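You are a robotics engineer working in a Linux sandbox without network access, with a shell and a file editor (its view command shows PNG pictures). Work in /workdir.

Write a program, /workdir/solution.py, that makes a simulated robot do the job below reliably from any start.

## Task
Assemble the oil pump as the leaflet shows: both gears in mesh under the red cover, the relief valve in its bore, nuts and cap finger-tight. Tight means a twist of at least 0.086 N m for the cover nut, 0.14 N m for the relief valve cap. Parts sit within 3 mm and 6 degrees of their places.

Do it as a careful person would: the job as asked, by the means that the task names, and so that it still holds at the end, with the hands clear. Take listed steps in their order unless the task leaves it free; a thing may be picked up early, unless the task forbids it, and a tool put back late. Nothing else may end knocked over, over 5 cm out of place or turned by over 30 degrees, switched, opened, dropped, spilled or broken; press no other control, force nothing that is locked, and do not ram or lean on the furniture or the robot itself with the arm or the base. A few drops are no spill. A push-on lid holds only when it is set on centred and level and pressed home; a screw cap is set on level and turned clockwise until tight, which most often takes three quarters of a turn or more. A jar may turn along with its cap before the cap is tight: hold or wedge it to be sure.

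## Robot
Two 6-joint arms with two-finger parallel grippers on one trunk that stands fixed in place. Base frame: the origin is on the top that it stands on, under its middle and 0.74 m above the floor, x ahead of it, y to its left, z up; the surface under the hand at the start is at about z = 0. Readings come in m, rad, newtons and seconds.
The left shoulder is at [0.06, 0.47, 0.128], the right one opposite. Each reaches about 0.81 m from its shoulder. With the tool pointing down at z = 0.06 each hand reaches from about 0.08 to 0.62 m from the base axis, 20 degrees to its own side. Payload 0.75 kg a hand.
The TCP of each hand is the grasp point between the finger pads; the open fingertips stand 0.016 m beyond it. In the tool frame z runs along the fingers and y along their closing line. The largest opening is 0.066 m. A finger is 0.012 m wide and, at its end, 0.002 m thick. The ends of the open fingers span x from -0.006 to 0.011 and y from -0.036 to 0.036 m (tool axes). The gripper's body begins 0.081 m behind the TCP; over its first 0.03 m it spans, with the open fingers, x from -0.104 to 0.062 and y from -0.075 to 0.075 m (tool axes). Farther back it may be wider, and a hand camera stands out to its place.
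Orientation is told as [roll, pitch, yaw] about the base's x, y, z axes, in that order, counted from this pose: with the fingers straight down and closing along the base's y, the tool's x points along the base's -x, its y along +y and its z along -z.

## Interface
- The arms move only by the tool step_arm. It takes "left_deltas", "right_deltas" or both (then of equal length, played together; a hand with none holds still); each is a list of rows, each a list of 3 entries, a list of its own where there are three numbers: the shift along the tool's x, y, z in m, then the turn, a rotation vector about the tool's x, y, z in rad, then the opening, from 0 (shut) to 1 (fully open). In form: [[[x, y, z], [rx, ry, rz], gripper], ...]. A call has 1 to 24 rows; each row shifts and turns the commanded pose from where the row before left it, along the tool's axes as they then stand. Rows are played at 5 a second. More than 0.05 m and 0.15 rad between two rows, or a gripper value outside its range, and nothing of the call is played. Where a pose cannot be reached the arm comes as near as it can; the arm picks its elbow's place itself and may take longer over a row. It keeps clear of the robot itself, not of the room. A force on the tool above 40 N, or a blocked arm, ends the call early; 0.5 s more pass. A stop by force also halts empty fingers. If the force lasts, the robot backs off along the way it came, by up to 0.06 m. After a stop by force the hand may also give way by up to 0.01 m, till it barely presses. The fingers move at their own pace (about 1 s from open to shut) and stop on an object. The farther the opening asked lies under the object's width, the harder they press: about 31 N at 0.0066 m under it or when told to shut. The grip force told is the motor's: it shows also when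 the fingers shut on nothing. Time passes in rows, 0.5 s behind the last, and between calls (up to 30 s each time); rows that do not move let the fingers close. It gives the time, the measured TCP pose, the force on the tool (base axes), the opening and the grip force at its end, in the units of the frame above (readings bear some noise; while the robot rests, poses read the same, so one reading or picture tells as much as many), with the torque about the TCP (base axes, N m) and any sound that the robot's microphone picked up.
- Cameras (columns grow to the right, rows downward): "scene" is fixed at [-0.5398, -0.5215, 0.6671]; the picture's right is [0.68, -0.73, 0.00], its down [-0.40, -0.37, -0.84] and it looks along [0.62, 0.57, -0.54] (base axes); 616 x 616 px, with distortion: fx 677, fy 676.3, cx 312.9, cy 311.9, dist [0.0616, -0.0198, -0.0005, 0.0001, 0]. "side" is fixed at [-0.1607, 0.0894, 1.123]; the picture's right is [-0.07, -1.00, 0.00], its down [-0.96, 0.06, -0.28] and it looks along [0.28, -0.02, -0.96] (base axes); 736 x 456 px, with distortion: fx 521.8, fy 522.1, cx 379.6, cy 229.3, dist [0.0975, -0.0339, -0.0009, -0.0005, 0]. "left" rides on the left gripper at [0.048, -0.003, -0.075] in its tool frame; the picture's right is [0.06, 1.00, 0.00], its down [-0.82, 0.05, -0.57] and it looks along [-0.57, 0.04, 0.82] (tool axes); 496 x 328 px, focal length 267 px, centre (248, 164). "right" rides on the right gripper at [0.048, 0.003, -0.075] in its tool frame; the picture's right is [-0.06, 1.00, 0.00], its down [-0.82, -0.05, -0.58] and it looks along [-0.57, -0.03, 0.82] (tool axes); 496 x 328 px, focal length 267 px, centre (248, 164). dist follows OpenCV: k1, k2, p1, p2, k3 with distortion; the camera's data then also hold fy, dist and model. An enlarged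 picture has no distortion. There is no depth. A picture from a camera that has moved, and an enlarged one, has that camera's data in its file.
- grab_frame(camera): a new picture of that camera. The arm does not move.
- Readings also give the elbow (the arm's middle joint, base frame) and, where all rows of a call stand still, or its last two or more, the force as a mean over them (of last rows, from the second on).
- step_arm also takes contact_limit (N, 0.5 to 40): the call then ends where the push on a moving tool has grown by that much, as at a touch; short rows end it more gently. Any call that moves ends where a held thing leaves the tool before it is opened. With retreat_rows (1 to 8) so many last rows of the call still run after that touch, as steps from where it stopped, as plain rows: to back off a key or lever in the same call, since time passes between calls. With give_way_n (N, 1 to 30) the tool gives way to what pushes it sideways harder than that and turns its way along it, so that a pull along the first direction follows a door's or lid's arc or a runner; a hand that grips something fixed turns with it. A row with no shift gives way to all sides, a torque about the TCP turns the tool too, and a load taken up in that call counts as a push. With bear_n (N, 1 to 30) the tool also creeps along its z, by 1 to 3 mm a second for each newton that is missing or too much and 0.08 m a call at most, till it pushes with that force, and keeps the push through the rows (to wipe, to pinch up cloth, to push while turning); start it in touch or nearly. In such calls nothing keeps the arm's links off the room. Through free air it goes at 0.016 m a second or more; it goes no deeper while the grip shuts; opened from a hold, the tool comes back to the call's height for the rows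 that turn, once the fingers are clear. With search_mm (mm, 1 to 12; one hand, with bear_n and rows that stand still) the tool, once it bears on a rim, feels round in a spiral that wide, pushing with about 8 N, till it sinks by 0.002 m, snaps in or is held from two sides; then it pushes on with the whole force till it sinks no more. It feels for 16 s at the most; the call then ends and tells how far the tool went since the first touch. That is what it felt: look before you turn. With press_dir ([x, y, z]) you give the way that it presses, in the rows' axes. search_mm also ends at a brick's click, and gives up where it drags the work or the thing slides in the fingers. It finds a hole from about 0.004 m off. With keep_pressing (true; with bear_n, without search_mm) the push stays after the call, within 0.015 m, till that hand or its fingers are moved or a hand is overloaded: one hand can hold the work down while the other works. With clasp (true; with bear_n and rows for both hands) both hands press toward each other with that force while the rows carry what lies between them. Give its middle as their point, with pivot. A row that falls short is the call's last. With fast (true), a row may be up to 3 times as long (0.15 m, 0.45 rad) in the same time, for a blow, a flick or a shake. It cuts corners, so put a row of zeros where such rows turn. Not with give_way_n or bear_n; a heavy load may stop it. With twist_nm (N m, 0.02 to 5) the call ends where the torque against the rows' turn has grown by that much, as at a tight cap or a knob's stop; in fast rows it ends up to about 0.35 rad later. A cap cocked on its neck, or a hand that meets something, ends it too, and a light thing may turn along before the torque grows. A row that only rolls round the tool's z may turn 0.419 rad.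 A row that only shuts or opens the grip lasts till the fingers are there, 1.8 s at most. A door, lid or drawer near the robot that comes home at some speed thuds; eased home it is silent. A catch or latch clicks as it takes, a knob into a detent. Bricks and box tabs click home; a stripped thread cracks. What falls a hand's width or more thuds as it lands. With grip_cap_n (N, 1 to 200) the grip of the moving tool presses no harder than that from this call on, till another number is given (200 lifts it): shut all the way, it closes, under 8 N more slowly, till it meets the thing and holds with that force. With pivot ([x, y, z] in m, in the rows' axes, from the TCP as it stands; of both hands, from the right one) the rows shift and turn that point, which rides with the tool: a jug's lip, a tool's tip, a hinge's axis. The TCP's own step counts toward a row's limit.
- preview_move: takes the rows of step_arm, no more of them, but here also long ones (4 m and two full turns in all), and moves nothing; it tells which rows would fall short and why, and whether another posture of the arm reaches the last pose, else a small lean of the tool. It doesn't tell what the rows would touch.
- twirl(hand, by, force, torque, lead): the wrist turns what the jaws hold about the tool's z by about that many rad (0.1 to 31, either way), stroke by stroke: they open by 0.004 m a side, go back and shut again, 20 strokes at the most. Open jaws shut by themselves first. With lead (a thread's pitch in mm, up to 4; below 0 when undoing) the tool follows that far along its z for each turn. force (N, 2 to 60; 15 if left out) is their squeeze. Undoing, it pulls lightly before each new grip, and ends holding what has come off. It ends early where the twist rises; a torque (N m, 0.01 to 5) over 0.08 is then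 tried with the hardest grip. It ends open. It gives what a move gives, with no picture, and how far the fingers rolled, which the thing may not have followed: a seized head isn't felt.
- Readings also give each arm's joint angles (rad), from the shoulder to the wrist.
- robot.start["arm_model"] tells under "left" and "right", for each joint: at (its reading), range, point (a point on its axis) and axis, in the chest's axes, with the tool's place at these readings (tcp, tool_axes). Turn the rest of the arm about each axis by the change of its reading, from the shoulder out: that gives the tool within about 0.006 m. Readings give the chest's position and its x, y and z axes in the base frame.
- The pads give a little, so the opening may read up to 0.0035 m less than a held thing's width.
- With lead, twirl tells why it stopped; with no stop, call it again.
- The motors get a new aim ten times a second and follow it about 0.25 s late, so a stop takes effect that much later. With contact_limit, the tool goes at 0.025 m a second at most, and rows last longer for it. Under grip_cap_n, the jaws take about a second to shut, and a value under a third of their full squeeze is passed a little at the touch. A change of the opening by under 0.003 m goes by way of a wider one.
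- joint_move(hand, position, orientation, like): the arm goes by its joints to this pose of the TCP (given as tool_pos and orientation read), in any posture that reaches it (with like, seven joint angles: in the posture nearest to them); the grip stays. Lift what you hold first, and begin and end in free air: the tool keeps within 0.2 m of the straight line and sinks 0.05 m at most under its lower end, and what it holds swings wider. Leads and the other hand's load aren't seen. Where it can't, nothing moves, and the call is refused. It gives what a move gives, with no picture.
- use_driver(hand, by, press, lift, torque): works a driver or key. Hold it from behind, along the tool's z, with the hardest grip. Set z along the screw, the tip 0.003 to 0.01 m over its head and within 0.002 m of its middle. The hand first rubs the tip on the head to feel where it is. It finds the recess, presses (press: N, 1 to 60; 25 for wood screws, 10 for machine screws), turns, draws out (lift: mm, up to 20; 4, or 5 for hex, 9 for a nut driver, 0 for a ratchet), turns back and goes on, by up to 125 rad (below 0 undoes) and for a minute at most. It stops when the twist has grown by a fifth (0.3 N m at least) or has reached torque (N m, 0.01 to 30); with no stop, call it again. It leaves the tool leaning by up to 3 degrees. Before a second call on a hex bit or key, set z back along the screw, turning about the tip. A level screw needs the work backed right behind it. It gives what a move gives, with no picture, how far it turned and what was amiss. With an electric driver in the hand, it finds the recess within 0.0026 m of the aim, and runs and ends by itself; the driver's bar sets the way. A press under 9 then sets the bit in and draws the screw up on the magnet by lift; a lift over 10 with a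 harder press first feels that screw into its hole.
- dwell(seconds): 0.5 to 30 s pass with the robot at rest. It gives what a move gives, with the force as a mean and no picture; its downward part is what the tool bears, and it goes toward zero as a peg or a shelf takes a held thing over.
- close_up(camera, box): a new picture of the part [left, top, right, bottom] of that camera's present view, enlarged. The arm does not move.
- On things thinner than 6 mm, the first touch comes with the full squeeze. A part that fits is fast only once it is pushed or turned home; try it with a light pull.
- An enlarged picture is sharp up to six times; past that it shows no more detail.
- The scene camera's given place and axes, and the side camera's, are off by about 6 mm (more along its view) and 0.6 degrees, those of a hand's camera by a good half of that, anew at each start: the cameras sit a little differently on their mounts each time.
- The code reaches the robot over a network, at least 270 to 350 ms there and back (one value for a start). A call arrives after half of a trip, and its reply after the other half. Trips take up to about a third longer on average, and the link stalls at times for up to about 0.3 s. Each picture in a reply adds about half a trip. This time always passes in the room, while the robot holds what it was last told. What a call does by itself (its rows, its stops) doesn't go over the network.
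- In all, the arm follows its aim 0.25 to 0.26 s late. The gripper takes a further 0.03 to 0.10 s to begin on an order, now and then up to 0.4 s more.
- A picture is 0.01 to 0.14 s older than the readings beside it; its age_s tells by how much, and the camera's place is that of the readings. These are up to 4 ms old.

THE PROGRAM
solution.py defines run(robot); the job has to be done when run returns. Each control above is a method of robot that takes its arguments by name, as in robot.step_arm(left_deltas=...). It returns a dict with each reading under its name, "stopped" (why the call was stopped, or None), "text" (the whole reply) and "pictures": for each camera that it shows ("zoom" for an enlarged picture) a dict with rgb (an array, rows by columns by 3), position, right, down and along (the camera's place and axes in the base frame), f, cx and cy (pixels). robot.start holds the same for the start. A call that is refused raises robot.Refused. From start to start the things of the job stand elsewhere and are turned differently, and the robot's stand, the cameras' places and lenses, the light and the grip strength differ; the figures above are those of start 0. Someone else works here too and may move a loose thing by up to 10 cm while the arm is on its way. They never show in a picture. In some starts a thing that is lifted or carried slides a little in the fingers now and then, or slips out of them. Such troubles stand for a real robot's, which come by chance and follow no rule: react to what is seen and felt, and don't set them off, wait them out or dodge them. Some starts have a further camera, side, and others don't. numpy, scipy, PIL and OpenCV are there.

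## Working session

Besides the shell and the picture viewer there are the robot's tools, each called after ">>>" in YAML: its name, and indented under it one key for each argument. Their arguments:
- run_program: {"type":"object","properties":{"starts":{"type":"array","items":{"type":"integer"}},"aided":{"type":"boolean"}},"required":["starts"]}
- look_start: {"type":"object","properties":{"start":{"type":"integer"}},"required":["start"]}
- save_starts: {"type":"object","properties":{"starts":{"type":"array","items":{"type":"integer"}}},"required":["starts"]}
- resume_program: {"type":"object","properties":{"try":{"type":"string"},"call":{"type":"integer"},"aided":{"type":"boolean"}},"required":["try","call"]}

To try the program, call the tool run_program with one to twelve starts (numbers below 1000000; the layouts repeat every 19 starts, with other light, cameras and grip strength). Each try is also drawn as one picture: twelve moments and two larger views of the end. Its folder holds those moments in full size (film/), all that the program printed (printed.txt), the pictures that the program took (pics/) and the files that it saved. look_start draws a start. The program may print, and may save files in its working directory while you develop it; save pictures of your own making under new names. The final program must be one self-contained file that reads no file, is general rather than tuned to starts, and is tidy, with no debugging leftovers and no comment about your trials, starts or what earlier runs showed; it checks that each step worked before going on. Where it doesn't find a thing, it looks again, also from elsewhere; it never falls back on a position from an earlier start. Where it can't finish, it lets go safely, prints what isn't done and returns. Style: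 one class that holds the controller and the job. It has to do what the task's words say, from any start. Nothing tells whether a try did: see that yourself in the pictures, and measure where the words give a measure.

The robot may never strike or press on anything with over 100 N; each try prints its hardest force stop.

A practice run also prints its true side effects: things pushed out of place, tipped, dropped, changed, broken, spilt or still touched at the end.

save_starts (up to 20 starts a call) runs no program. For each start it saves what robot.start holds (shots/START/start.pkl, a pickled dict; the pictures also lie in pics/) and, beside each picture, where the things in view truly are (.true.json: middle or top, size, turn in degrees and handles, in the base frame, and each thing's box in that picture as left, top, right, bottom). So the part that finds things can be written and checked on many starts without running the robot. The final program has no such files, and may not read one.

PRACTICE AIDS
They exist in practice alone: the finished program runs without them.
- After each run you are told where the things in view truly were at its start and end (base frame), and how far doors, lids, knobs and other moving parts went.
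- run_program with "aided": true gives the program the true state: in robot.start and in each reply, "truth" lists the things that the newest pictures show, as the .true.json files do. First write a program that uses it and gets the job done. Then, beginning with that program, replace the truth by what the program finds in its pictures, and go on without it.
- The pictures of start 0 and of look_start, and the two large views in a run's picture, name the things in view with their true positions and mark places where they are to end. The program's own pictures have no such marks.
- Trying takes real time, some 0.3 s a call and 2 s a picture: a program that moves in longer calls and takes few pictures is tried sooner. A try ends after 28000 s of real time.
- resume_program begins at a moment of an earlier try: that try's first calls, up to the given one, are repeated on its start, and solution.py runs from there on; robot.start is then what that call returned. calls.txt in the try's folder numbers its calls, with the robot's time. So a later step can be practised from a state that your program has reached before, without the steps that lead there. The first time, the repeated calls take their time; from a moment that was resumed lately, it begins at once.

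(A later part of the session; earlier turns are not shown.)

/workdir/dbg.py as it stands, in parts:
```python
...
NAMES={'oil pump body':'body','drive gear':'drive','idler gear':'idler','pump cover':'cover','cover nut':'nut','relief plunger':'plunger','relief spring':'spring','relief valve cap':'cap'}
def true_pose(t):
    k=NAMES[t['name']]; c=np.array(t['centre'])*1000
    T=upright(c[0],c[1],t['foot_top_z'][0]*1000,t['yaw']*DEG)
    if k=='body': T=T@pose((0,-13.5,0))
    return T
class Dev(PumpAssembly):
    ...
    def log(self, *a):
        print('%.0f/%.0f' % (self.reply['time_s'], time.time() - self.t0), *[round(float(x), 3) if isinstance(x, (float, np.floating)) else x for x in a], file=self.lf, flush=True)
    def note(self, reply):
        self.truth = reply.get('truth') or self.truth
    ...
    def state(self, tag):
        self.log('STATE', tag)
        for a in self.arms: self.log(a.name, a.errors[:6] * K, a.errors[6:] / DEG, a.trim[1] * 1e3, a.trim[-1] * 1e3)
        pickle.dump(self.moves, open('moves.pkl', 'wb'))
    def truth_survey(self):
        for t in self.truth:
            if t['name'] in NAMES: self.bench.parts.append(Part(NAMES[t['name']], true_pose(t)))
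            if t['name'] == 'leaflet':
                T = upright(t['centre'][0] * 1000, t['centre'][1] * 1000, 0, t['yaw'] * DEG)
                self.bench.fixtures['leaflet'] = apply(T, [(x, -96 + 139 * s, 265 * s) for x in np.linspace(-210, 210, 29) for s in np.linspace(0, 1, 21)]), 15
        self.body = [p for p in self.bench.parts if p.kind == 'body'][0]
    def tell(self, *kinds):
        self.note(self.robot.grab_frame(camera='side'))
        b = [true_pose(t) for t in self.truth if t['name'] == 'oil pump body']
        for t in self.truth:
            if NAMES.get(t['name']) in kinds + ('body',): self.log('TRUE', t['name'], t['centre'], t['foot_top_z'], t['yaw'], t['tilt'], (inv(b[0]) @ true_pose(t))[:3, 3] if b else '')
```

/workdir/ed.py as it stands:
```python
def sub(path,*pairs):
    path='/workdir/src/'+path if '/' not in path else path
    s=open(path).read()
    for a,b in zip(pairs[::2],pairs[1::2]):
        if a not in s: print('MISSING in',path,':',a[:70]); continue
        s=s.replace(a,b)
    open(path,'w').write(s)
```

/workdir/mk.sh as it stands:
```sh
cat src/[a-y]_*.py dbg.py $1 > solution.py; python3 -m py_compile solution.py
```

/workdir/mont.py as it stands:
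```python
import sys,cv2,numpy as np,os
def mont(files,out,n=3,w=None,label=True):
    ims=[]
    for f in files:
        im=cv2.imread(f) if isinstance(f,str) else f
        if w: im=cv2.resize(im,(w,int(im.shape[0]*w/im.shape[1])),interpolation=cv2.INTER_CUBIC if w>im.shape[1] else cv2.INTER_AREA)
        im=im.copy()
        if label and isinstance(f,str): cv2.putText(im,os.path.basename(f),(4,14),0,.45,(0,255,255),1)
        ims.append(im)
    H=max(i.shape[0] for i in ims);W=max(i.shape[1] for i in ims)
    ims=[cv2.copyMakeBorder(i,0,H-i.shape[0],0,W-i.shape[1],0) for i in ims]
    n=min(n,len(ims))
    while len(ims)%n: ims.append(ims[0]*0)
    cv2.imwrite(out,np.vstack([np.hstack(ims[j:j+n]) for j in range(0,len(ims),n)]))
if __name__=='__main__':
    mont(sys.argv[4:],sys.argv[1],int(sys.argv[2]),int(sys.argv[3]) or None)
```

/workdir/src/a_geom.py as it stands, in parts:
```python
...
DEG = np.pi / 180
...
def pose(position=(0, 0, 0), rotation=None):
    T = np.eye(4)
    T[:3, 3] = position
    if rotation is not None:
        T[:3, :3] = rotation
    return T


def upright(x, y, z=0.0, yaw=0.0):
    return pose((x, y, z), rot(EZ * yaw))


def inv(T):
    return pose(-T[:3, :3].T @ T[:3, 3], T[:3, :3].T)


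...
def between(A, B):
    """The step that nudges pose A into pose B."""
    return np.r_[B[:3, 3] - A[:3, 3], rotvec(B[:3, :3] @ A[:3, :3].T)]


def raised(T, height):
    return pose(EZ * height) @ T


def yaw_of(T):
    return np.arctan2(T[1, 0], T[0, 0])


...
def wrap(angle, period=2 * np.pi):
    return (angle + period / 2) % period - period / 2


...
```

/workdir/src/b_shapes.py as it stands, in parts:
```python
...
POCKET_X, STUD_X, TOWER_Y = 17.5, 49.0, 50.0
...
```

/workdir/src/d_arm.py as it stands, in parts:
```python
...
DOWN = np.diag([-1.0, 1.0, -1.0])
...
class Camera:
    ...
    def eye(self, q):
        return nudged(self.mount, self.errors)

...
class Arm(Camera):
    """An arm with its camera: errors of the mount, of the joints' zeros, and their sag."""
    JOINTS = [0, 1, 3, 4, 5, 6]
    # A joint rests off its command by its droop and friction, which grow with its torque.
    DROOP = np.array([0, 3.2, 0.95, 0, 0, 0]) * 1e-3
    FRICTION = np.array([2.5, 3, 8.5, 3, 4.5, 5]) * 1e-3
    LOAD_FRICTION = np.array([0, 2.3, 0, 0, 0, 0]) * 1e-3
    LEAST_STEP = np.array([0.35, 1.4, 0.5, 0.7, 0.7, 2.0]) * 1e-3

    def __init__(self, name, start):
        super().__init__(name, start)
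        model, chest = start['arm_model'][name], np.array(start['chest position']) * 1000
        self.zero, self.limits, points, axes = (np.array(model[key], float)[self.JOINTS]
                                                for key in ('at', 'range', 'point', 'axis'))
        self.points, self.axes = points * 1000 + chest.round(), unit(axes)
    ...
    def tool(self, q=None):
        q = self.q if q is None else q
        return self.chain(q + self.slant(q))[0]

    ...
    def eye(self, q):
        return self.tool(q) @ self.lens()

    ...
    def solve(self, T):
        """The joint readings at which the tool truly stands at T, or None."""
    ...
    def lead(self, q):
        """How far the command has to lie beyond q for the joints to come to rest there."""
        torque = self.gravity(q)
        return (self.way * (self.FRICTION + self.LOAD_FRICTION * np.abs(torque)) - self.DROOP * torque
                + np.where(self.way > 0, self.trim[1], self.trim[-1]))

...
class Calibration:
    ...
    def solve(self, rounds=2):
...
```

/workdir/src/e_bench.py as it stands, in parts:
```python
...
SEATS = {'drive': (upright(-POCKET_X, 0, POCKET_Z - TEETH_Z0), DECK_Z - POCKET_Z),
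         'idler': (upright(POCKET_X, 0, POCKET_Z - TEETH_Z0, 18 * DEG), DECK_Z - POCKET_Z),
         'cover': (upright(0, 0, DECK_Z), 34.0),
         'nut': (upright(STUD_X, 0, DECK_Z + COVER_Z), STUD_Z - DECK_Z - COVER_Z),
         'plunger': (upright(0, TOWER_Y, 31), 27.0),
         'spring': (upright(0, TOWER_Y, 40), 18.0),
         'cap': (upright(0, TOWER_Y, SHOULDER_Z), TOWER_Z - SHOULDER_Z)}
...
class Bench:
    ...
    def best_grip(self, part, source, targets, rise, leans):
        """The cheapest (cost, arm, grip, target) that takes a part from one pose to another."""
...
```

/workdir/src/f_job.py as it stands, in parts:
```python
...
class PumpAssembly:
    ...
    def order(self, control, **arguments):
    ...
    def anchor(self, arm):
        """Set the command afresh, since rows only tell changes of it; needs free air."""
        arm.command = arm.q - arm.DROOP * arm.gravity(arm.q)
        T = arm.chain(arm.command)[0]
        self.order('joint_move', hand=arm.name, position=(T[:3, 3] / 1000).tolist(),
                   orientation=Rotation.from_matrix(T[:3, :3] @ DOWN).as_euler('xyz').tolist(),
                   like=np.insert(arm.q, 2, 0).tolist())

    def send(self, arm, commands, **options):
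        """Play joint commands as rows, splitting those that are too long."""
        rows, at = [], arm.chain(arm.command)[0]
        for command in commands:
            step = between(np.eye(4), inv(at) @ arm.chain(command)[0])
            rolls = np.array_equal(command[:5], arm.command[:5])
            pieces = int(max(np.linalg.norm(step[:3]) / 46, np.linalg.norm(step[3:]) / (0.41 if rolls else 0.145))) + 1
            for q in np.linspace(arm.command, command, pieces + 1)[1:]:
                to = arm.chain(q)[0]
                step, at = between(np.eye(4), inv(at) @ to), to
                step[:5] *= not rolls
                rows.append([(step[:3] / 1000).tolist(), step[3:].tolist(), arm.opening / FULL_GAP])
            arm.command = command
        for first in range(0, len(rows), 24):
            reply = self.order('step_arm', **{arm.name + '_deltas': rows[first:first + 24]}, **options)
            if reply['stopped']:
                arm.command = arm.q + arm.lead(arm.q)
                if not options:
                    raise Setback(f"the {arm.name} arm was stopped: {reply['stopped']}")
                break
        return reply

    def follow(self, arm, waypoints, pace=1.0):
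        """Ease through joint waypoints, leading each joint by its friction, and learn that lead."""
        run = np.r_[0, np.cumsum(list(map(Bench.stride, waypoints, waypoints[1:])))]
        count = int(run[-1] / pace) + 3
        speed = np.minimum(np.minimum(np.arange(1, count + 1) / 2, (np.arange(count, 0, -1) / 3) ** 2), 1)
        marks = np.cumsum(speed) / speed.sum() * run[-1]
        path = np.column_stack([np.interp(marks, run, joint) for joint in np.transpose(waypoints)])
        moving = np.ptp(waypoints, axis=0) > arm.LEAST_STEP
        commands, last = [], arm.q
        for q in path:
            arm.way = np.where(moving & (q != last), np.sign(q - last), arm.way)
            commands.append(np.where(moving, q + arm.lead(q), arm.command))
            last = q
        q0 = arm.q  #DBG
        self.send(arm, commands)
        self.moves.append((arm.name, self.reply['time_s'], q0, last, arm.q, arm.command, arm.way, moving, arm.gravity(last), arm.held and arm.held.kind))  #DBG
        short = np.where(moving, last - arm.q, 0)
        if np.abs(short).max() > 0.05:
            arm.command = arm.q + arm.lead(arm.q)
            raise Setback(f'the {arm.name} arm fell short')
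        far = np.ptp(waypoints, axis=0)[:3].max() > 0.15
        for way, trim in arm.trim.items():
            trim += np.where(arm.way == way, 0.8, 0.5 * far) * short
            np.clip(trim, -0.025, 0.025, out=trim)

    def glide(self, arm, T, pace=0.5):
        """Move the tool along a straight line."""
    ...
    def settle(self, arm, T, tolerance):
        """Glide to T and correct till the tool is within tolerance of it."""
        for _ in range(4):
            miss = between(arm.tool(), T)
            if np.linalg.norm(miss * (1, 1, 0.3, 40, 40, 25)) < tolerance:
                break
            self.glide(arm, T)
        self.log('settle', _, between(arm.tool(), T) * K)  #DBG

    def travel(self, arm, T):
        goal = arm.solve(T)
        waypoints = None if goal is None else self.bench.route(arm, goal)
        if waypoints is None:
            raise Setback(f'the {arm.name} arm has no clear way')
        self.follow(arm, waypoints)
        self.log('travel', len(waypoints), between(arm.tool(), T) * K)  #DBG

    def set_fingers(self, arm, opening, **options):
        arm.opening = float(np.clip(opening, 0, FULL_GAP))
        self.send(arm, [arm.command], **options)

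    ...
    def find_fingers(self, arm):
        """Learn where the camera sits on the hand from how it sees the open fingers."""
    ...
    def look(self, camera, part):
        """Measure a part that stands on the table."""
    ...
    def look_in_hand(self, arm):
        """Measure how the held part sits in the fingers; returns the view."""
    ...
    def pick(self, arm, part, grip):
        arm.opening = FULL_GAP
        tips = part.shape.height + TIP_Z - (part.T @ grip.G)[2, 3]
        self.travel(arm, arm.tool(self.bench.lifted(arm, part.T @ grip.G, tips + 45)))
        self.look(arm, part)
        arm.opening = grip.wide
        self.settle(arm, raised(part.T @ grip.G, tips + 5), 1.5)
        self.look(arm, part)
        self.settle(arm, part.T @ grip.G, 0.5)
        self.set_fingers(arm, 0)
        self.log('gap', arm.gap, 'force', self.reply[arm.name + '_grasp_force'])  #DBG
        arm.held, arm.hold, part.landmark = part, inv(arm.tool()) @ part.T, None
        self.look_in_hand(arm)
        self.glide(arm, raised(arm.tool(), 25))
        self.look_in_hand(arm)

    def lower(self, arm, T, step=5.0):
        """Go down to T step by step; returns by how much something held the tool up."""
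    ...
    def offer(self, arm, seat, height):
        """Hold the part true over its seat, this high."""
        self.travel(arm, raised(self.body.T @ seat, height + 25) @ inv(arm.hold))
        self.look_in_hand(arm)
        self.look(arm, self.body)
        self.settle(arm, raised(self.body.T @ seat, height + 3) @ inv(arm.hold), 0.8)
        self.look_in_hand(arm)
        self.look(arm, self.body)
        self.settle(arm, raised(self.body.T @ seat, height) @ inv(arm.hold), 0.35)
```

```bash
cd /workdir; python3 - <<'E'
from ed import sub
sub('d_arm.py','''    DROOP = np.array([0, 3.2, 0.95, 0, 0, 0]) * 1e-3
    FRICTION = np.array([2.5, 3, 8.5, 3, 4.5, 5]) * 1e-3
    LOAD_FRICTION = np.array([0, 2.3, 0, 0, 0, 0]) * 1e-3''','''    DROOP = np.array([0, 3.6, 1.0, 0, 0, 0]) * 1e-3
    FRICTION = np.array([2.4, 0, 0, 1.2, 4.5, 3]) * 1e-3
    LOAD_FRICTION = np.array([0, 2.7, 1.7, 0, 0, 0]) * 1e-3''')
sub('f_job.py','''        far = np.ptp(waypoints, axis=0)[:3].max() > 0.15
''','','0.8, 0.5 * far) * short','0.35, 0.15) * short','miss * (1, 1, 0.3, 40, 40, 25)','miss * (1, 1, 0.3, 25, 25, 15)',
'part.T @ grip.G, 0.5)','part.T @ grip.G, 0.8)','@ inv(arm.hold), 0.8)','@ inv(arm.hold), 1.5)','@ inv(arm.hold), 0.35)','@ inv(arm.hold), 0.7)',
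'''            if reply['stopped']:
                arm.command = arm.q + arm.lead(arm.q)''','''            if reply['stopped']:
                arm.command = arm.q''')
sub('e_bench.py',"(upright(0, TOWER_Y, 31), 27.0)","(upright(0, TOWER_Y, 34), 24.0)","(upright(0, TOWER_Y, 40), 18.0)","(upright(0, TOWER_Y, 48), 22.0)")
sub('/workdir/dbg.py','(0,-13.5,0)','(0,-11.5,0)')
sub('/workdir/dev.py','(0,-13.5,0)','(0,-11.5,0)')
E
cat > exp6.py <<'E'
def run(robot):
    print(robot.start.keys(), robot.start['pictures'].keys())
    robot.start=pickle.load(open('/workdir/shots/2/start.pkl','rb'))
    j=Dev(robot)
    try: go(j)
    except Exception: traceback.print_exc(); j.log(traceback.format_exc())
    j.state('end')
def go(j):
    j.order('dwell',seconds=.5); j.tell(); j.truth_survey(); a=j.arms[1]
    P={}
    for p in j.bench.parts:
        P.setdefault(p.kind,[]).append(p)
        if p.kind not in('nut','cap','body'): p.seat=SEATS[p.kind][0]
    j.find_fingers(a); j.anchor(a); j.glide(a,raised(a.tool(),25))
    for yaw in(1.2,-1.2):
        j.travel(a,upright(j.body.T[0,3]-20,j.body.T[1,3]-30,135,yaw)@pose(rotation=DOWN)); j.look(a,j.body)
    def rep(tag,T):
        r=j.reply; j.log(tag,between(T,a.tool())*K,'F',r['right_ft_force'],'M',r['right_torque'],'lag %.1f'%((a.command-a.q)[5]*1e3),'roll %.2f'%a.q[5],'gap',a.gap,r['right_grasp_force'],{k:v for k,v in r.items() if not k.startswith(('left_','right_','chest')) and k not in('text','time_s','pictures','truth') and v})
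    for p,seat,mode in((P['nut'][0],SEATS['nut'][0],'own'),(P['nut'][1],upright(0,0,0,np.pi)@SEATS['nut'][0],'twirl'),(P['cap'][0],SEATS['cap'][0],'own')):
        k=p.kind; rise=SEATS[k][1] if k=='nut' else 30
        c,_,g,T=j.bench.best_grip(p,p.T,[p.T],20,[0])
        j.pick(a,p,g)
        seats=[seat@upright(0,0,0,t*DEG) for t in range(0,360,10)]
        seat=min(seats,key=lambda s:(lambda q:9 if q is None else abs(q[5]+1.6))(a.solve(j.body.T@s@inv(a.hold))))
        j.offer(a,seat,rise+2); j.log('hold',a.hold[:3,3],a.hold[:3,2])
        T=j.body.T@seat@inv(a.hold)
        left=j.lower(a,T,3); rep('down',T)
        j.look_in_hand(a); j.log('REL',between(seat,inv(j.body.T)@p.T)*K); j.tell(k)
        e=np.eye(6)[5]
        if mode=='own':
          for stroke in range(7):
            for i in range(3):
                r=j.send(a,[a.command+e*np.pi/3*n/8 for n in range(1,9)],twist_nm=.15); rep('turn',T)
                if r['stopped']: break
            j.tell(k)
            if r['stopped']: break
            j.set_fingers(a,g.width*1.16+4); j.tell(k); j.send(a,[a.command-e*np.pi]); rep('back',T)
            j.glide(a,raised(a.tool(),-1)); j.set_fingers(a,0); rep('shut',T)
        else:
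          for i in range(3):
            r=j.order('twirl',hand='right',by=3.14 if i==0 else 15,force=15,torque=.12,lead=1.25); rep('twirl',T); j.log(r['text'][:400]); j.tell(k)
          a.command=a.q
        j.set_fingers(a,g.width*1.16+4); a.held=None; p.seat=seat
        j.glide(a,raised(a.tool(),35)); j.tell(k); j.look(a,j.body)
E
sh mk.sh exp6.py
```

```text
(no output)
```

>>> resume_program:
  try: "009_start2"
  call: 188
  aided: true

```text
start 2: the program ran to its end; ended at 563 s after 98 calls; force stops 0; side effects: none; picture: runs/011_start2/film.png
truly, at the start (base frame, m): oil pump body middle [0.203, -0.011, 0.039], turned 114.0 degrees; drive gear middle [0.118, -0.195, 0.035], turned -60.0 degrees; idler gear middle [0.182, 0.279, 0.025], turned -37.0 degrees; pump cover middle [0.092, 0.167, 0.013], turned -32.0 degrees; relief plunger middle [0.318, -0.403, 0.018], turned -127.0 degrees; relief spring middle [0.215, -0.137, 0.014], turned 153.0 degrees; cover nut middle [0.05, -0.102, 0.006], turned 62.0 degrees; cover nut middle [0.067, -0.255, 0.006], turned -72.0 degrees; relief valve cap middle [0.274, -0.123, 0.017], turned -3.0 degrees; leaflet middle [0.44, -0.085, 0.133], turned -92.0 degrees; duct tape middle [0.5, -0.45, 0.024], turned -78.0 degrees
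truly, at the end (base frame, m): oil pump body middle [0.181, -0.041, 0.039], turned 97.0 degrees; drive gear middle [0.195, -0.057, 0.047], turned -85.0 degrees; pump cover middle [0.193, -0.04, 0.061], turned 96.0 degrees; relief spring middle [0.143, -0.046, 0.062], turned 171.0 degrees; cover nut middle [0.187, 0.009, 0.074], turned -54.0 degrees; cover nut middle [0.199, -0.088, 0.074], turned -76.0 degrees; relief valve cap middle [0.274, -0.123, 0.017], turned -3.0 degrees; leaflet middle [0.44, -0.085, 0.133], turned -92.0 degrees
dict_keys(['stopped', 'text', 'time_s', 'left_tool_pos', 'left_orientation', 'left_ft_force', 'left_torque', 'left_finger_gap', 'left_grasp_force', 'left_joint angles', 'left_elbow', 'right_tool_pos', 'right_orientation', 'right_ft_force', 'right_torque', 'right_finger_gap', 'right_grasp_force', 'right_joint angles', 'right_elbow', 'chest position', 'chest axes', '1.25 times; it has an f, cx and cy of its own', 'truth', 'pictures', 'arm_model']) dict_keys(['zoom'])
Traceback (most recent call last):
  File "solution.py", line 1258, in run
    try: go(j)
         ~~^^^
  File "solution.py", line 1297, in go
    j.glide(a,raised(a.tool(),35)); j.tell(k); j.look(a,j.body)
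                                               ~~~~~~^^^^^^^^^^
  File "solution.py", line 1142, in look
    raise Setback(f'the {part.kind} is not where it was')
<run_path>.Setback: the body is not where it was
```

```bash
cd /workdir; d=$(ls -d runs/011*); cat $d/log.txt | sed 's/  */ /g' | grep -v -e travel -e STATE -e ' left ' -e ' right \[' -e settle -e 'hold change' -e 'oil pump' -e '#' | cut -c1-330
```

```text
310/3 fingers 0.225
331/21 gap 13.0 force 33.6
351/56 hold [-0.44 0.05 18.84] [ 0.01 0.01 -1. ]
353/58 lower [ -0.02 -0.52 -15.3 -0.14 -0.09 -0.27] [0.8, 0.3, 3.2]
354/59 lower [ 0.37 -0.02 -14.33 0.03 -0.01 -0.38] [0.8, 0.8, 3.0]
356/62 lower [ 0.15 0.17 -11.21 0.16 0.07 -0.19] [-0.3, -1.9, 2.8]
357/66 lower [ 0.09 0.16 -7.56 0.15 -0.13 -0.01] [2.1, 8.5, 11.3]
359/70 lower [ 0.13 0.29 -7.42 -0.29 0. 0.07] [0.8, 1.8, 12.2]
359/70 down [-0.13 -0.29 7.42 0.29 -0. -0.07] F [0.8, 1.8, 12.2] M [-0.33, 0.15, -0.01] lag 5.5 roll -1.53 gap 13.0 32.9 {"right joints allow a turn about the tool's z of": [4.538, -1.396]}
359/71 REL [ 0.07 0.27 7.01 0.12 -0.67 0.03]
359/73 TRUE cover nut [0.193, 0.038, 0.075] [0.069, 0.08] -76.0 0 [48.83 0.71 69. ]
359/73 TRUE cover nut [0.067, -0.255, 0.006] [0.0, 0.011] -72.0 0 [-167.59 234.99 0. ]
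362/80 turn [ -0.3 -0.21 7.24 0.97 -0.7 -59.79] F [-0.5, -3.7, 7.2] M [-0.14, -0.02, 0.04] lag 8.9 roll -0.49 gap 13.0 32.8 {"right joints allow a turn about the tool's z of": [3.491, -2.443]}
365/86 turn [ -0.47 -0.3 7.01 1.42 -1.18 -119.68] F [1.8, 5.3, 11.9] M [-0.28, 0.33, 0.04] lag 10.7 roll 0.56 gap 13.0 32.5 {"right joints allow a turn about the tool's z of": [2.443, -3.491]}
367/93 turn [ -0.55 0.16 7.02 1.73 -1.57 -179.49] F [-3.3, -11.1, 2.5] M [0.18, -0.1, 0.0] lag 13.7 roll 1.60 gap 13.0 33.0 {"right joints allow a turn about the tool's z of": [1.396, -4.538]}
367/94 TRUE cover nut [0.193, 0.038, 0.074] [0.069, 0.08] 105.0 0 [48.83 0.71 69. ]
367/94 TRUE cover nut [0.067, -0.255, 0.006] [0.0, 0.011] -72.0 0 [-167.59 234.99 0. ]
370/100 TRUE cover nut [0.193, 0.038, 0.074] [0.069, 0.08] 102.0 0 [48.83 0.71 69. ]
370/100 TRUE cover nut [0.067, -0.255, 0.006] [0.0, 0.011] -72.0 0 [-167.59 234.99 0. ]
373/105 back [ 0.73 -1.18 2.24 -0.16 -0.11 -0.98] F [-0.4, -2.5, 1.1] M [-0.19, -0.01, 0.01] lag -10.5 roll -1.51 gap 20.3 0.5 {"right joints allow a turn about the tool's z of": [4.538, -1.396]}
376/111 shut [-0.06 -1. -0.71 -0.05 -0.02 -0.35] F [-0.6, -1.8, 2.3] M [0.15, -0.04, -0.02] lag -0.1 roll -1.52 gap 16.6 32.9 {"right joints allow a turn about the tool's z of": [4.538, -1.396]}
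378/117 turn [ -0.84 -1.48 -0.82 0.2 -0.78 -59.96] F [2.4, 3.4, 7.2] M [-0.18, 0.17, 0.0] lag 6.4 roll -0.48 gap 16.6 32.7 {"right joints allow a turn about the tool's z of": [3.491, -2.443]}
381/123 turn [ -1.88 -1.39 -1.26 0.7 -1.74 -119.63] F [0.6, 2.8, 4.4] M [-0.26, 0.05, 0.02] lag 10.2 roll 0.56 gap 16.6 33.0 {"right joints allow a turn about the tool's z of": [2.443, -3.491]}
383/129 turn [ -2.32 -0.93 -1.28 1.26 -2.59 -179.53] F [0.1, 0.4, 0.8] M [-0.14, -0.01, 0.04] lag 10.9 roll 1.61 gap 16.6 33.1 {"right joints allow a turn about the tool's z of": [1.396, -4.538]}
383/131 TRUE cover nut [0.192, 0.037, 0.074] [0.068, 0.079] -36.0 0 [48.64 -0.15 68. ]
383/131 TRUE cover nut [0.067, -0.255, 0.006] [0.0, 0.011] -72.0 0 [-163.18 236.55 0. ]
385/138 TRUE cover nut [0.192, 0.037, 0.074] [0.068, 0.079] -36.0 0 [48.64 -0.15 68. ]
385/138 TRUE cover nut [0.067, -0.255, 0.006] [0.0, 0.011] -72.0 0 [-163.18 236.55 0. ]
388/143 back [-0.9 -2.11 -0.64 -0.42 -0.02 -0.88] F [-0.1, -4.5, 0.2] M [-0.12, 0.03, -0.01] lag -11.0 roll -1.51 gap 20.8 0.5 {"right joints allow a turn about the tool's z of": [4.538, -1.396]}
391/150 shut [-1.12 -1.67 -2.1 -0.18 0.02 -0.07] F [-0.7, -0.2, 2.3] M [0.18, -0.13, -0.02] lag 3.1 roll -1.53 gap 17.8 32.8 {"right joints allow a turn about the tool's z of": [4.538, -1.396]}
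393/155 turn [ -1.23 -1.9 -1.98 -0.15 -0.24 -13.7 ] F [1.6, 6.1, 1.7] M [-0.15, 0.1, -0.09] lag 0.0 roll -1.29 gap 17.8 32.7 {'stopped': 'stopped in row 3 (right hand): the torque grew by the amount asked; the commanded pose is now the measured one', "right joints allow a turn about the tool's z of": [4.363, -1.745], 'stopped in
393/157 TRUE cover nut [0.191, 0.037, 0.074] [0.068, 0.079] -35.0 0 [49.06 0.76 68. ]
393/157 TRUE cover nut [0.067, -0.255, 0.006] [0.0, 0.011] -72.0 0 [-163.18 236.55 0. ]
397/166 TRUE cover nut [0.191, 0.037, 0.074] [0.068, 0.079] -35.0 0 [49.06 0.76 68. ]
397/166 TRUE cover nut [0.067, -0.255, 0.006] [0.0, 0.011] -72.0 0 [-163.18 236.55 0. ]
419/186 gap 13.0 force 33.2
438/215 hold [-0.52 -0.2 18.2 ] [ 0.01 0.01 -1. ]
439/217 lower [ 4.83 -2.67 -16.08 -0.26 0.13 -0.84] [1.3, 0.8, 8.6]
441/221 lower [ 4.52 -2.58 -16.04 -0.37 -0.13 -0.51] [-3.5, -1.6, 9.3]
441/221 down [-4.52 2.58 16.04 0.37 0.13 0.51] F [-3.5, -1.6, 9.3] M [-0.19, -0.01, 0.08] lag 27.1 roll -1.70 gap 13.0 32.3 {"right joints allow a turn about the tool's z of": [4.712, -1.222]}
441/222 REL [ 4.55 2.88 15.67 -0.08 -0.52 -0.16]
441/224 TRUE cover nut [0.191, 0.037, 0.074] [0.068, 0.079] -35.0 0 [49.06 0.76 68. ]
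441/224 TRUE cover nut [0.229, -0.048, 0.082] [0.077, 0.088] -14.0 0 [-44.04 2.24 77. ]
450/246 twirl [ -2.42 -6.92 8.38 -2. 2.94 179.66] F [0.0, 0.5, 2.4] M [0.28, -0.05, -0.03] lag -3121.0 roll 1.45 gap 22.3 0.4 {'fingers rolled': 3.142, 'strokes': 2}
450/246 time_s: 449.8
left_tool_pos: [0.3364, 0.4695, 0.1672]
left_orientation: [-0.011, -0.025, 0.026]
left_ft_force: [0.5, -0.3, -0.1]
left_mean force: [0.13, 0.15, -0.13]
left_torque: [-0.03, -0.02, -0.01]
left_finger_gap: 0.0638
left_grasp_force: 0.0
left_joint angles: [-0.005, -0.265, 0.0, 2.058, 0.01, 1.325, 0.017]
left_elbow: [0.0391, 0.4701, 0.433]
right_tool_pos: [0.2297, -0.0576, 0.0877]
right_o
450/248 TRUE cover nut [0.194, 0.035, 0.074] [0.068, 0.079] -37.0 0 [49.54 0.25 68. ]
450/248 TRUE cover nut [0.232, -0.055, 0.075] [0.069, 0.08] 160.0 0 [-48.15 0.43 69. ]
520/337 twirl [ -1.9 -7.63 -0.28 -0.02 2.98 110.25] F [1.6, 2.6, -1.3] M [0.15, -0.13, 0.05] lag -4312.2 roll 2.64 gap 66.0 0.0 {'fingers rolled': 3.316, 'strokes': 3}
520/337 time_s: 520.5
left_tool_pos: [0.3364, 0.4695, 0.1672]
left_orientation: [-0.011, -0.025, 0.026]
left_ft_force: [-0.1, 0.0, 0.2]
left_mean force: [-0.15, 0.04, -0.06]
left_torque: [0.0, -0.01, 0.02]
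left_finger_gap: 0.0638
left_grasp_force: 0.1
left_joint angles: [-0.005, -0.265, 0.0, 2.058, 0.01, 1.325, 0.017]
left_elbow: [0.0391, 0.4701, 0.433]
right_tool_pos: [0.2303, -0.0582, 0.0791]
right_orie
520/339 TRUE cover nut [0.196, 0.032, 0.074] [0.068, 0.079] -39.0 0 [49.19 0.12 68. ]
520/339 TRUE cover nut [0.232, -0.059, 0.074] [0.068, 0.079] -62.0 0 [-48.67 -0.88 68. ]
558/381 twirl [ -2.62 -7.15 -0.24 -1.69 -2.18 -144.72] F [-3.2, -5.3, -1.8] M [0.29, -0.02, -0.01] lag -2474.6 roll 0.80 gap 66.0 0.1 {'stopped': 'the force on the tool changed by as much as was asked; the commanded pose is now the measured one'}
558/381 time_s: 558.3
left_tool_pos: [0.3364, 0.4695, 0.1672]
left_orientation: [-0.011, -0.025, 0.026]
left_ft_force: [-0.4, 0.3, -0.5]
left_torque: [-0.02, 0.04, -0.03]
left_finger_gap: 0.0638
left_grasp_force: 0.0
left_joint angles: [-0.005, -0.265, 0.0, 2.058, 0.01, 1.325, 0.017]
left_elbow: [0.0391, 0.4701, 0.433]
right_tool_pos: [0.2297, -0.0576, 0.0792]
right_orientation: [0.0, 0.042, 0.354]
right_
558/383 TRUE cover nut [0.187, 0.009, 0.074] [0.068, 0.079] -54.0 0 [48.9 -0.55 68. ]
558/383 TRUE cover nut [0.199, -0.088, 0.074] [0.068, 0.079] -76.0 0 [-48.84 -0.64 68. ]
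562/387 TRUE cover nut [0.187, 0.009, 0.074] [0.068, 0.079] -54.0 0 [48.9 -0.55 68. ]
562/387 TRUE cover nut [0.199, -0.088, 0.074] [0.068, 0.079] -76.0 0 [-48.84 -0.64 68. ]
562/388 Traceback (most recent call last):
 File "solution.py", line 1258, in run
 try: go(j)
 ~~^^^
 File "solution.py", line 1297, in go
 j.glide(a,raised(a.tool(),35)); j.tell(k); j.look(a,j.body)
 ~~~~~~^^^^^^^^^^
 File "solution.py", line 1142, in look
 raise Setback(f'the {part.kind} is not where it was')
<run_path>.Setback: the body is not where it was
```

```bash
cd /workdir; d=$(ls -d runs/011*); cat $d/log.txt | sed 's/  */ /g' | awk -F/ '$1>=419 && $1<=441' | cut -c1-150; grep -A30 '^450.*time_s' $d/log.txt | head -0; python3 mont.py tmp/a.jpg 4 400 $d/v0{11,12,19,20,21}* $d/film/*{09,10,11}*; ls $d/film
```

```text
419/186 gap 13.0 force 33.2
419/187 hold change [-0.18 0.61 0.22 0.62 -0.3 -0.21] gap 13.0
419/187 #15 held_nut share 0.86 243 T [ 67.27 -257.03 -0.23] yaw -71.4 tilt 0.7 lm None
421/191 hold change [ 0.06 -0.07 -0.05 0. -0.02 0.4 ] gap 13.0
421/191 #16 held_nut share 0.883 231 T [ 67.14 -259.14 22.97] yaw -71.8 tilt 0.5 lm None
426/198 travel 4 [ 4.74 -3.49 -1.66 -0.07 -0.22 0.23]
426/199 hold change [ 0.03 0.09 -0.35 0.05 -0.59 -0.32] gap 13.0
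426/199 #17 held_nut share 0.796 245 T [230.29 -49.83 106.02] yaw -15.6 tilt 0.8 lm None
426/200 #18 look_body share 0.674 522 T [214.05 -7.98 -0.06] yaw 114.9 tilt 0.0 lm 0
434/208 settle 3 [ 0.51 -0.85 -0.29 0.12 -0.05 -0.26]
434/209 hold change [ 0.49 -0.2 -0.31 -0.11 0.46 0.36] gap 13.0
434/209 #19 held_nut share 0.771 240 T [234.66 -51.55 82.55] yaw -15.2 tilt 0.5 lm None
434/211 #20 look_body share 0.779 561 T [214.11 -7.56 -0.15] yaw 114.9 tilt 0.0 lm 0
438/215 settle 2 [-0.42 -0.05 -1.41 -0.11 -0.04 -0.19]
438/215 hold [-0.52 -0.2 18.2 ] [ 0.01 0.01 -1. ]
439/217 lower [ 4.83 -2.67 -16.08 -0.26 0.13 -0.84] [1.3, 0.8, 8.6]
441/221 lower [ 4.52 -2.58 -16.04 -0.37 -0.13 -0.51] [-3.5, -1.6, 9.3]
441/221 down [-4.52 2.58 16.04 0.37 0.13 0.51] F [-3.5, -1.6, 9.3] M [-0.19, -0.01, 0.08] lag 27.1 roll -1.70 gap 13.0 32.3 {"right joints allow a tur
441/222 hold change [-0.02 -0.23 0.37 0.12 -0.05 0.68] gap 13.0
441/222 #21 held_nut share 0.835 260 T [230.2 -49.1 77.53] yaw -15.3 tilt 0.5 lm None
441/222 REL [ 4.55 2.88 15.67 -0.08 -0.52 -0.16]
441/224 TRUE oil pump body [0.202, -0.012, 0.039] [0.0, 0.077] 115.0 0 [0. 0. 0.]
441/224 TRUE cover nut [0.191, 0.037, 0.074] [0.068, 0.079] -35.0 0 [49.06 0.76 68. ]
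441/224 TRUE cover nut [0.229, -0.048, 0.082] [0.077, 0.088] -14.0 0 [-44.04 2.24 77. ]
00_0s.png
01_27s.png
02_57s.png
03_82s.png
04_106s.png
05_133s.png
06_177s.png
07_220s.png
08_273s.png
09_343s.png
10_426s.png
11_563s.png
```

View /workdir/tmp/a.jpg

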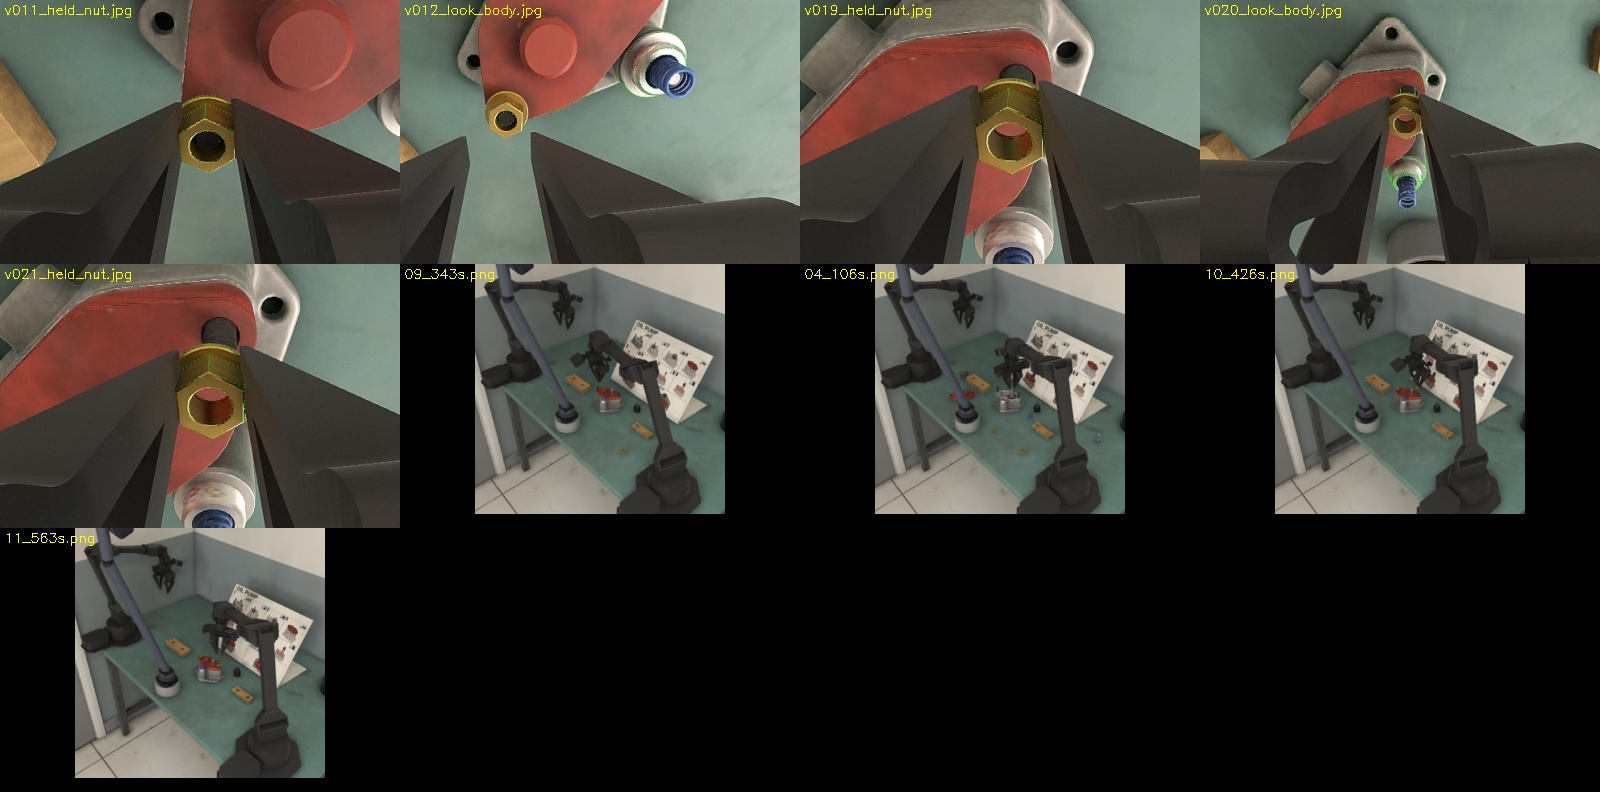

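```bash
cd /workdir; cat > exp6.py <<'E'
def run(robot):
    robot.start=pickle.load(open('/workdir/shots/2/start.pkl','rb'))
    j=Dev(robot)
    try: go(j)
    except Exception: traceback.print_exc(); j.log(traceback.format_exc())
    j.state('end')
def go(j):
    a=j.arms[1]; j.find_fingers(a)
    j.order('dwell',seconds=.5); j.tell(); j.truth_survey()
    P={}
    for p in j.bench.parts:
        P.setdefault(p.kind,[]).append(p)
        if p.kind not in('nut','cap','body'): p.seat=SEATS[p.kind][0]
    j.anchor(a); j.glide(a,raised(a.tool(),25))
    for yaw in(1.2,):
        j.travel(a,upright(j.body.T[0,3]-20,j.body.T[1,3]-30,135,yaw)@pose(rotation=DOWN)); j.look(a,j.body)
    def rep(tag,T):
        r=j.reply; j.log(tag,(between(T,a.tool())*K)[[0,1,2,5]],'F',r['right_ft_force'],'M',r['right_torque'][2],'lag %.1f'%((a.command-a.q)[5]*1e3),'gap',a.gap,r['right_grasp_force'],{k:v for k,v in r.items() if not k.startswith(('left','right','chest')) and k not in('text','time_s','pictures','truth') and v})
    def tell(p):
        j.note(j.robot.grab_frame(camera='right'))
        t=min((t for t in j.truth if NAMES.get(t['name'])==p.kind),key=lambda t:np.linalg.norm(np.array(t['centre'])*1000-p.T[:3,3]))
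        j.log('   true',t['centre'][2],t['foot_top_z'],t['yaw'],[(b['centre'][:2],b['yaw']) for b in j.truth if b['name']=='oil pump body'])
    for p,seat in((P['nut'][0],SEATS['nut'][0]),(P['cap'][0],SEATS['cap'][0])):
        k=p.kind; rise=SEATS[k][1] if k=='nut' else 30
        c,_,g,T=j.bench.best_grip(p,p.T,[p.T],20,[0])
        j.pick(a,p,g)
        seats=[seat@upright(0,0,0,t*DEG) for t in range(0,360,10)]
        seat=min(seats,key=lambda s:(lambda q:9 if q is None else abs(q[5]+(1.6 if k=='nut' else 2.9)))(a.solve(j.body.T@s@inv(a.hold))))
        j.offer(a,seat,rise+2); j.log('hold',a.hold[:3,3],a.hold[:3,2])
        T=j.body.T@seat@inv(a.hold)
        left=j.lower(a,T,3); rep('down',T)
        j.look_in_hand(a); j.log('REL',between(seat,inv(j.body.T)@p.T)*K); tell(p)
        q=a.solve(raised(a.tool(),-2)); j.send(a,[q+a.lead(q)],grip_cap_n=12); rep('relax',T)
        e=np.eye(6)[5]; z=a.tool()[2,3]+1
        for stroke in range(13 if k=='nut' else 9):
            j.send(a,[a.command+e*np.pi*n/10 for n in range(1,11)]); rep('turn',T); tell(p)
            j.set_fingers(a,g.width*1.16+4); j.send(a,[a.command-e*np.pi])
            y0=yaw_of(j.body.T); j.note(j.robot.grab_frame(camera='right')); B=true_pose([b for b in j.truth if b['name']=='oil pump body'][0])
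            turned=abs(wrap(yaw_of(B)-y0))>.07
            if turned: j.body.T=B; j.body.landmark=None
            j.look(a,j.body); seat=seat@upright(0,0,0,y0-yaw_of(j.body.T))
            T=j.body.T@seat@inv(a.hold); z=max(z-.62,T[2,3]+1)
            j.settle(a,raised(T,z-T[2,3]),1.2); j.set_fingers(a,0); rep('shut',T)
            if turned: break
        j.set_fingers(a,0,grip_cap_n=200)
        for i in range(8):
            j.send(a,[a.command+e*(.015 if i<6 else .1)]); rep('inch',T)
        tell(p)
        j.set_fingers(a,g.width*1.16+4); a.held=None; p.seat=seat
        j.glide(a,raised(a.tool(),35)); tell(p); j.body.T=true_pose([b for b in j.truth if b['name']=='oil pump body'][0]); j.body.landmark=None; j.look(a,j.body)
E
sh mk.sh exp6.py
```

```text
(no output)
```

>>> resume_program:
  try: "009_start2"
  call: 188
  aided: true

```text
start 2: the program ran to its end; ended at 380 s after 47 calls; force stops 0; side effects: none; picture: runs/012_start2/film.png
truly, at the start (base frame, m): oil pump body middle [0.203, -0.011, 0.039], turned 114.0 degrees; drive gear middle [0.118, -0.195, 0.035], turned -60.0 degrees; idler gear middle [0.182, 0.279, 0.025], turned -37.0 degrees; pump cover middle [0.092, 0.167, 0.013], turned -32.0 degrees; relief plunger middle [0.318, -0.403, 0.018], turned -127.0 degrees; relief spring middle [0.215, -0.137, 0.014], turned 153.0 degrees; cover nut middle [0.05, -0.102, 0.006], turned 62.0 degrees; cover nut middle [0.067, -0.255, 0.006], turned -72.0 degrees; relief valve cap middle [0.274, -0.123, 0.017], turned -3.0 degrees; leaflet middle [0.44, -0.085, 0.133], turned -92.0 degrees; duct tape middle [0.5, -0.45, 0.024], turned -78.0 degrees
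truly, at the end (base frame, m): oil pump body middle [0.203, -0.011, 0.039], turned 115.0 degrees; drive gear middle [0.22, -0.023, 0.047], turned -65.0 degrees; pump cover middle [0.213, -0.007, 0.061], turned 115.0 degrees; relief plunger middle [0.168, -0.028, 0.052], turned -49.0 degrees; relief spring middle [0.167, -0.027, 0.062], turned -171.0 degrees; cover nut middle [0.193, 0.038, 0.074], turned -141.0 degrees; cover nut middle [0.067, -0.255, 0.006], turned -72.0 degrees; relief valve cap middle [0.274, -0.123, 0.017], turned -3.0 degrees; leaflet middle [0.44, -0.085, 0.133], turned -92.0 degrees
Traceback (most recent call last):
  File "solution.py", line 1257, in run
    try: go(j)
         ~~^^^
  File "solution.py", line 1289, in go
    j.send(a,[a.command+e*np.pi*n/10 for n in range(1,11)]); rep('turn',T); tell(p)
    ~~~~~~^^^^^^^^^^^^^^^^^^^^^^^^^^^^^^^^^^^^^^^^^^^^^^^^^
  File "solution.py", line 1029, in send
    raise Setback(f"the {arm.name} arm was stopped: {reply['stopped']}")
<run_path>.Setback: the right arm was stopped: stopped in row 7 (right hand): the held thing left the tool; the commanded pose is now the measured one
```

```bash
cd /workdir; d=$(ls -d runs/012*); cat $d/log.txt | sed 's/  */ /g; s/{}//; s/^[0-9]*\///' | grep -v -e travel -e STATE -e ' left ' -e ' right \[' -e settle -e 'hold change' -e 'oil pump' -e '#' | cut -c1-230
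```

```text
0 fingers 0.933
20 gap 13.0 force 32.9
45 hold [ 0.1 -0.26 19.97] [ 0.02 0.02 -1. ]
47 lower [ -0.41 -0.05 -12.94 -0.04 -0.03 -0.03] [1.1, 1.3, 3.5]
50 lower [ 0.6 -0.15 -8.69 -0.1 -0.03 0.22] [1.6, 2.2, 4.3]
53 lower [ 0.68 -0.08 -7.27 -0.07 -0.04 -0.14] [-1.7, -3.5, 6.6]
57 lower [ 0.68 -0.08 -7.18 -0.06 -0.04 -0.25] [-1.8, -1.2, 10.5]
57 down [-0.68 0.08 7.18 0.25] F [-1.8, -1.2, 10.5] M -0.05 lag 0.3 gap 13.0 33.3 
59 REL [ 0.58 0.79 6.86 0.27 -0.42 -0.21]
61 true 0.075 [0.069, 0.08] -77.0 [([0.203, -0.011], 114.0)]
65 relax [-0.71 0.21 7.15 0.28] F [-0.4, 1.7, 10.4] M 0.0 lag -2.8 gap 13.3 14.0 
72 turn [ -0.11 -0. 6.18 -178.77] F [-2.4, -10.4, 1.8] M 0.03 lag 13.4 gap 13.3 14.4 
73 true 0.074 [0.069, 0.08] 104.0 [([0.203, -0.011], 114.0)]
87 shut [ 0.54 0.38 8.23 -0.15] F [2.0, 10.9, 0.3] M 0.02 lag 3.3 gap 13.5 10.0 
94 turn [ -0.45 0. 7.7 -179.51] F [4.5, 17.1, -0.4] M 0.01 lag 13.5 gap 13.5 9.9 
96 true 0.074 [0.068, 0.079] -76.0 [([0.203, -0.011], 115.0)]
105 shut [ 1.53 -0.2 11.79 -0.29] F [1.8, 5.3, 0.1] M -0.01 lag -0.1 gap 13.5 9.8 
110 Traceback (most recent call last):
 File "solution.py", line 1257, in run
 try: go(j)
 ~~^^^
 File "solution.py", line 1289, in go
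 j.send(a,[a.command+e*np.pi*n/10 for n in range(1,11)]); rep('turn',T); tell(p)
 ~~~~~~^^^^^^^^^^^^^^^^^^^^^^^^^^^^^^^^^^^^^^^^^^^^^^^^^
 File "solution.py", line 1029, in send
 raise Setback(f"the {arm.name} arm was stopped: {reply['stopped']}")
```

```bash
cd /workdir; cat > mv.py <<'E'
import pickle,numpy as np,sys
M=pickle.load(open(sys.argv[1]+'/moves.pkl','rb'))
for h,t,q0,qw,q,c,way,mv,g,held in M:
    if float(sys.argv[2])<t<float(sys.argv[3]):
        print('%.0f'%t,' |'.join('%6.1f %5.1f %5.1f%s'%((qw-q0)[j]*1e3,(q-qw)[j]*1e3,(c-q)[j]*1e3,' ' if mv[j] else '*') for j in range(6)))
E
python3 mv.py runs/012_start2 345 400;  tail -32 runs/012_start2/log.txt | head -16 | cut -c1-150; tail -1 runs/012_start2/log.txt; tail -12 runs/012_start2/calls.txt | tr '\n' ';'
```

```text
345   -0.1   1.6   2.1* |   5.7   1.4  -8.1  |  -1.5  -3.8  -5.9  |  -0.2  -2.5  -0.5* |   5.0   2.0  -0.3  |   8.8  -1.5   4.7 
347   -1.6  -1.0  -0.6  |  -0.1   0.8  -8.8* |  10.3   3.5   1.4  |   2.5   0.6   0.4  |  -9.7  -4.9  -3.0  |   1.6  -1.6   4.7*
348    1.0   0.8   2.4  |   1.5  -0.7  -6.5  |   7.5   5.4  -1.7  |  -0.7   1.0   0.0* |  -8.3  -6.2   0.1  |   1.8   4.7  -1.7*
350   -0.8   0.9  -2.3  |   3.1  -2.2  -4.8  |   4.6  -1.4   3.2  |  -1.1   0.9  -2.7  |  -6.2   2.6  -6.6  |  -4.5  -1.6  -1.7 
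351   -0.9   1.0  -2.6  |   3.0  -2.9  -3.3  |   4.7  -4.7   7.0  |  -0.9   0.9  -3.0  |  -6.8   6.7 -11.6  |   1.7  -3.7   0.3*
364    5.6   0.8   2.3  |  -6.6  -0.2 -53.5  | -11.5  -9.1   0.8  |  -9.6  -0.9  -0.7  |  15.0   6.2  -5.3  |   0.2  -8.5  -0.8*
366   -0.8  -1.5  -0.3  |   0.2  -0.8 -53.0* |   9.1  -2.2   8.5  |   0.9   1.2   0.0  |  -6.2   0.8  -9.7  |   8.5   0.8   3.0 
350/53 lower [ 0.68 -0.08 -7.27 -0.07 -0.04 -0.14] [-1.7, -3.5, 6.6]
351/57 lower [ 0.68 -0.08 -7.18 -0.06 -0.04 -0.25] [-1.8, -1.2, 10.5]
351/57 down [-0.68  0.08  7.18  0.25] F [-1.8, -1.2, 10.5] M -0.05 lag 0.3 gap 13.0 33.3 {}
351/59 hold change [-0.28 -0.04  0.32  0.09 -0.43  0.45] gap 13.0
351/59 #10 held_nut share 0.921 227 T [195.    37.11  68.86] yaw -76.4 tilt 0.5 lm None
351/59 REL [ 0.58  0.79  6.86  0.27 -0.42 -0.21]
351/61    true 0.075 [0.069, 0.08] -77.0 [([0.203, -0.011], 114.0)]
354/65 relax [-0.71  0.21  7.15  0.28] F [-0.4, 1.7, 10.4] M 0.0 lag -2.8 gap 13.3 14.0 {}
357/72 turn [  -0.11   -0.      6.18 -178.77] F [-2.4, -10.4, 1.8] M 0.03 lag 13.4 gap 13.3 14.4 {}
357/73    true 0.074 [0.069, 0.08] 104.0 [([0.203, -0.011], 114.0)]
362/82 #11 look_body share 0.762 442 T [214.51  -7.86   0.28] yaw 113.8 tilt 0.0 lm 0
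366/85 settle 2 [-0.61 -0.24 -1.04 -0.13 -0.03  0.14]
367/87 shut [ 0.54  0.38  8.23 -0.15] F [2.0, 10.9, 0.3] M 0.02 lag 3.3 gap 13.5 10.0 {}
370/94 turn [  -0.45    0.      7.7  -179.51] F [4.5, 17.1, -0.4] M 0.01 lag 13.5 gap 13.5 9.9 {}
370/96    true 0.074 [0.068, 0.079] -76.0 [([0.203, -0.011], 115.0)]
374/102 #12 look_body share 0.862 383 T [214.95  -8.17  -1.  ] yaw 114.6 tilt 0.0 lm 0
380/110 right [ 1.93  3.71 -0.45  0.12  0.3  -0.03] [-0.    0.51 -0.46 -1.05  0.9  -0.98  0.   -0.01 -0.01 -0.02  0.05  0.  ] [ 0.59  0.2   4.48 -0.41 -5.83  0.53] [ 1.2  -2.02  5.19 -0.29 -4.66 -0.47]
224 362.6 s close_up;225 364.3 s step_arm;226 365.8 s step_arm;227 367.3 s step_arm;228 370.2 s step_arm;229 370.5 s grab_frame;230 371.9 s step_arm;231 374.5 s step_arm;232 374.9 s grab_frame;233 375.4 s close_up;234 377.6 s step_arm;235 379.8 s step_arm;
```

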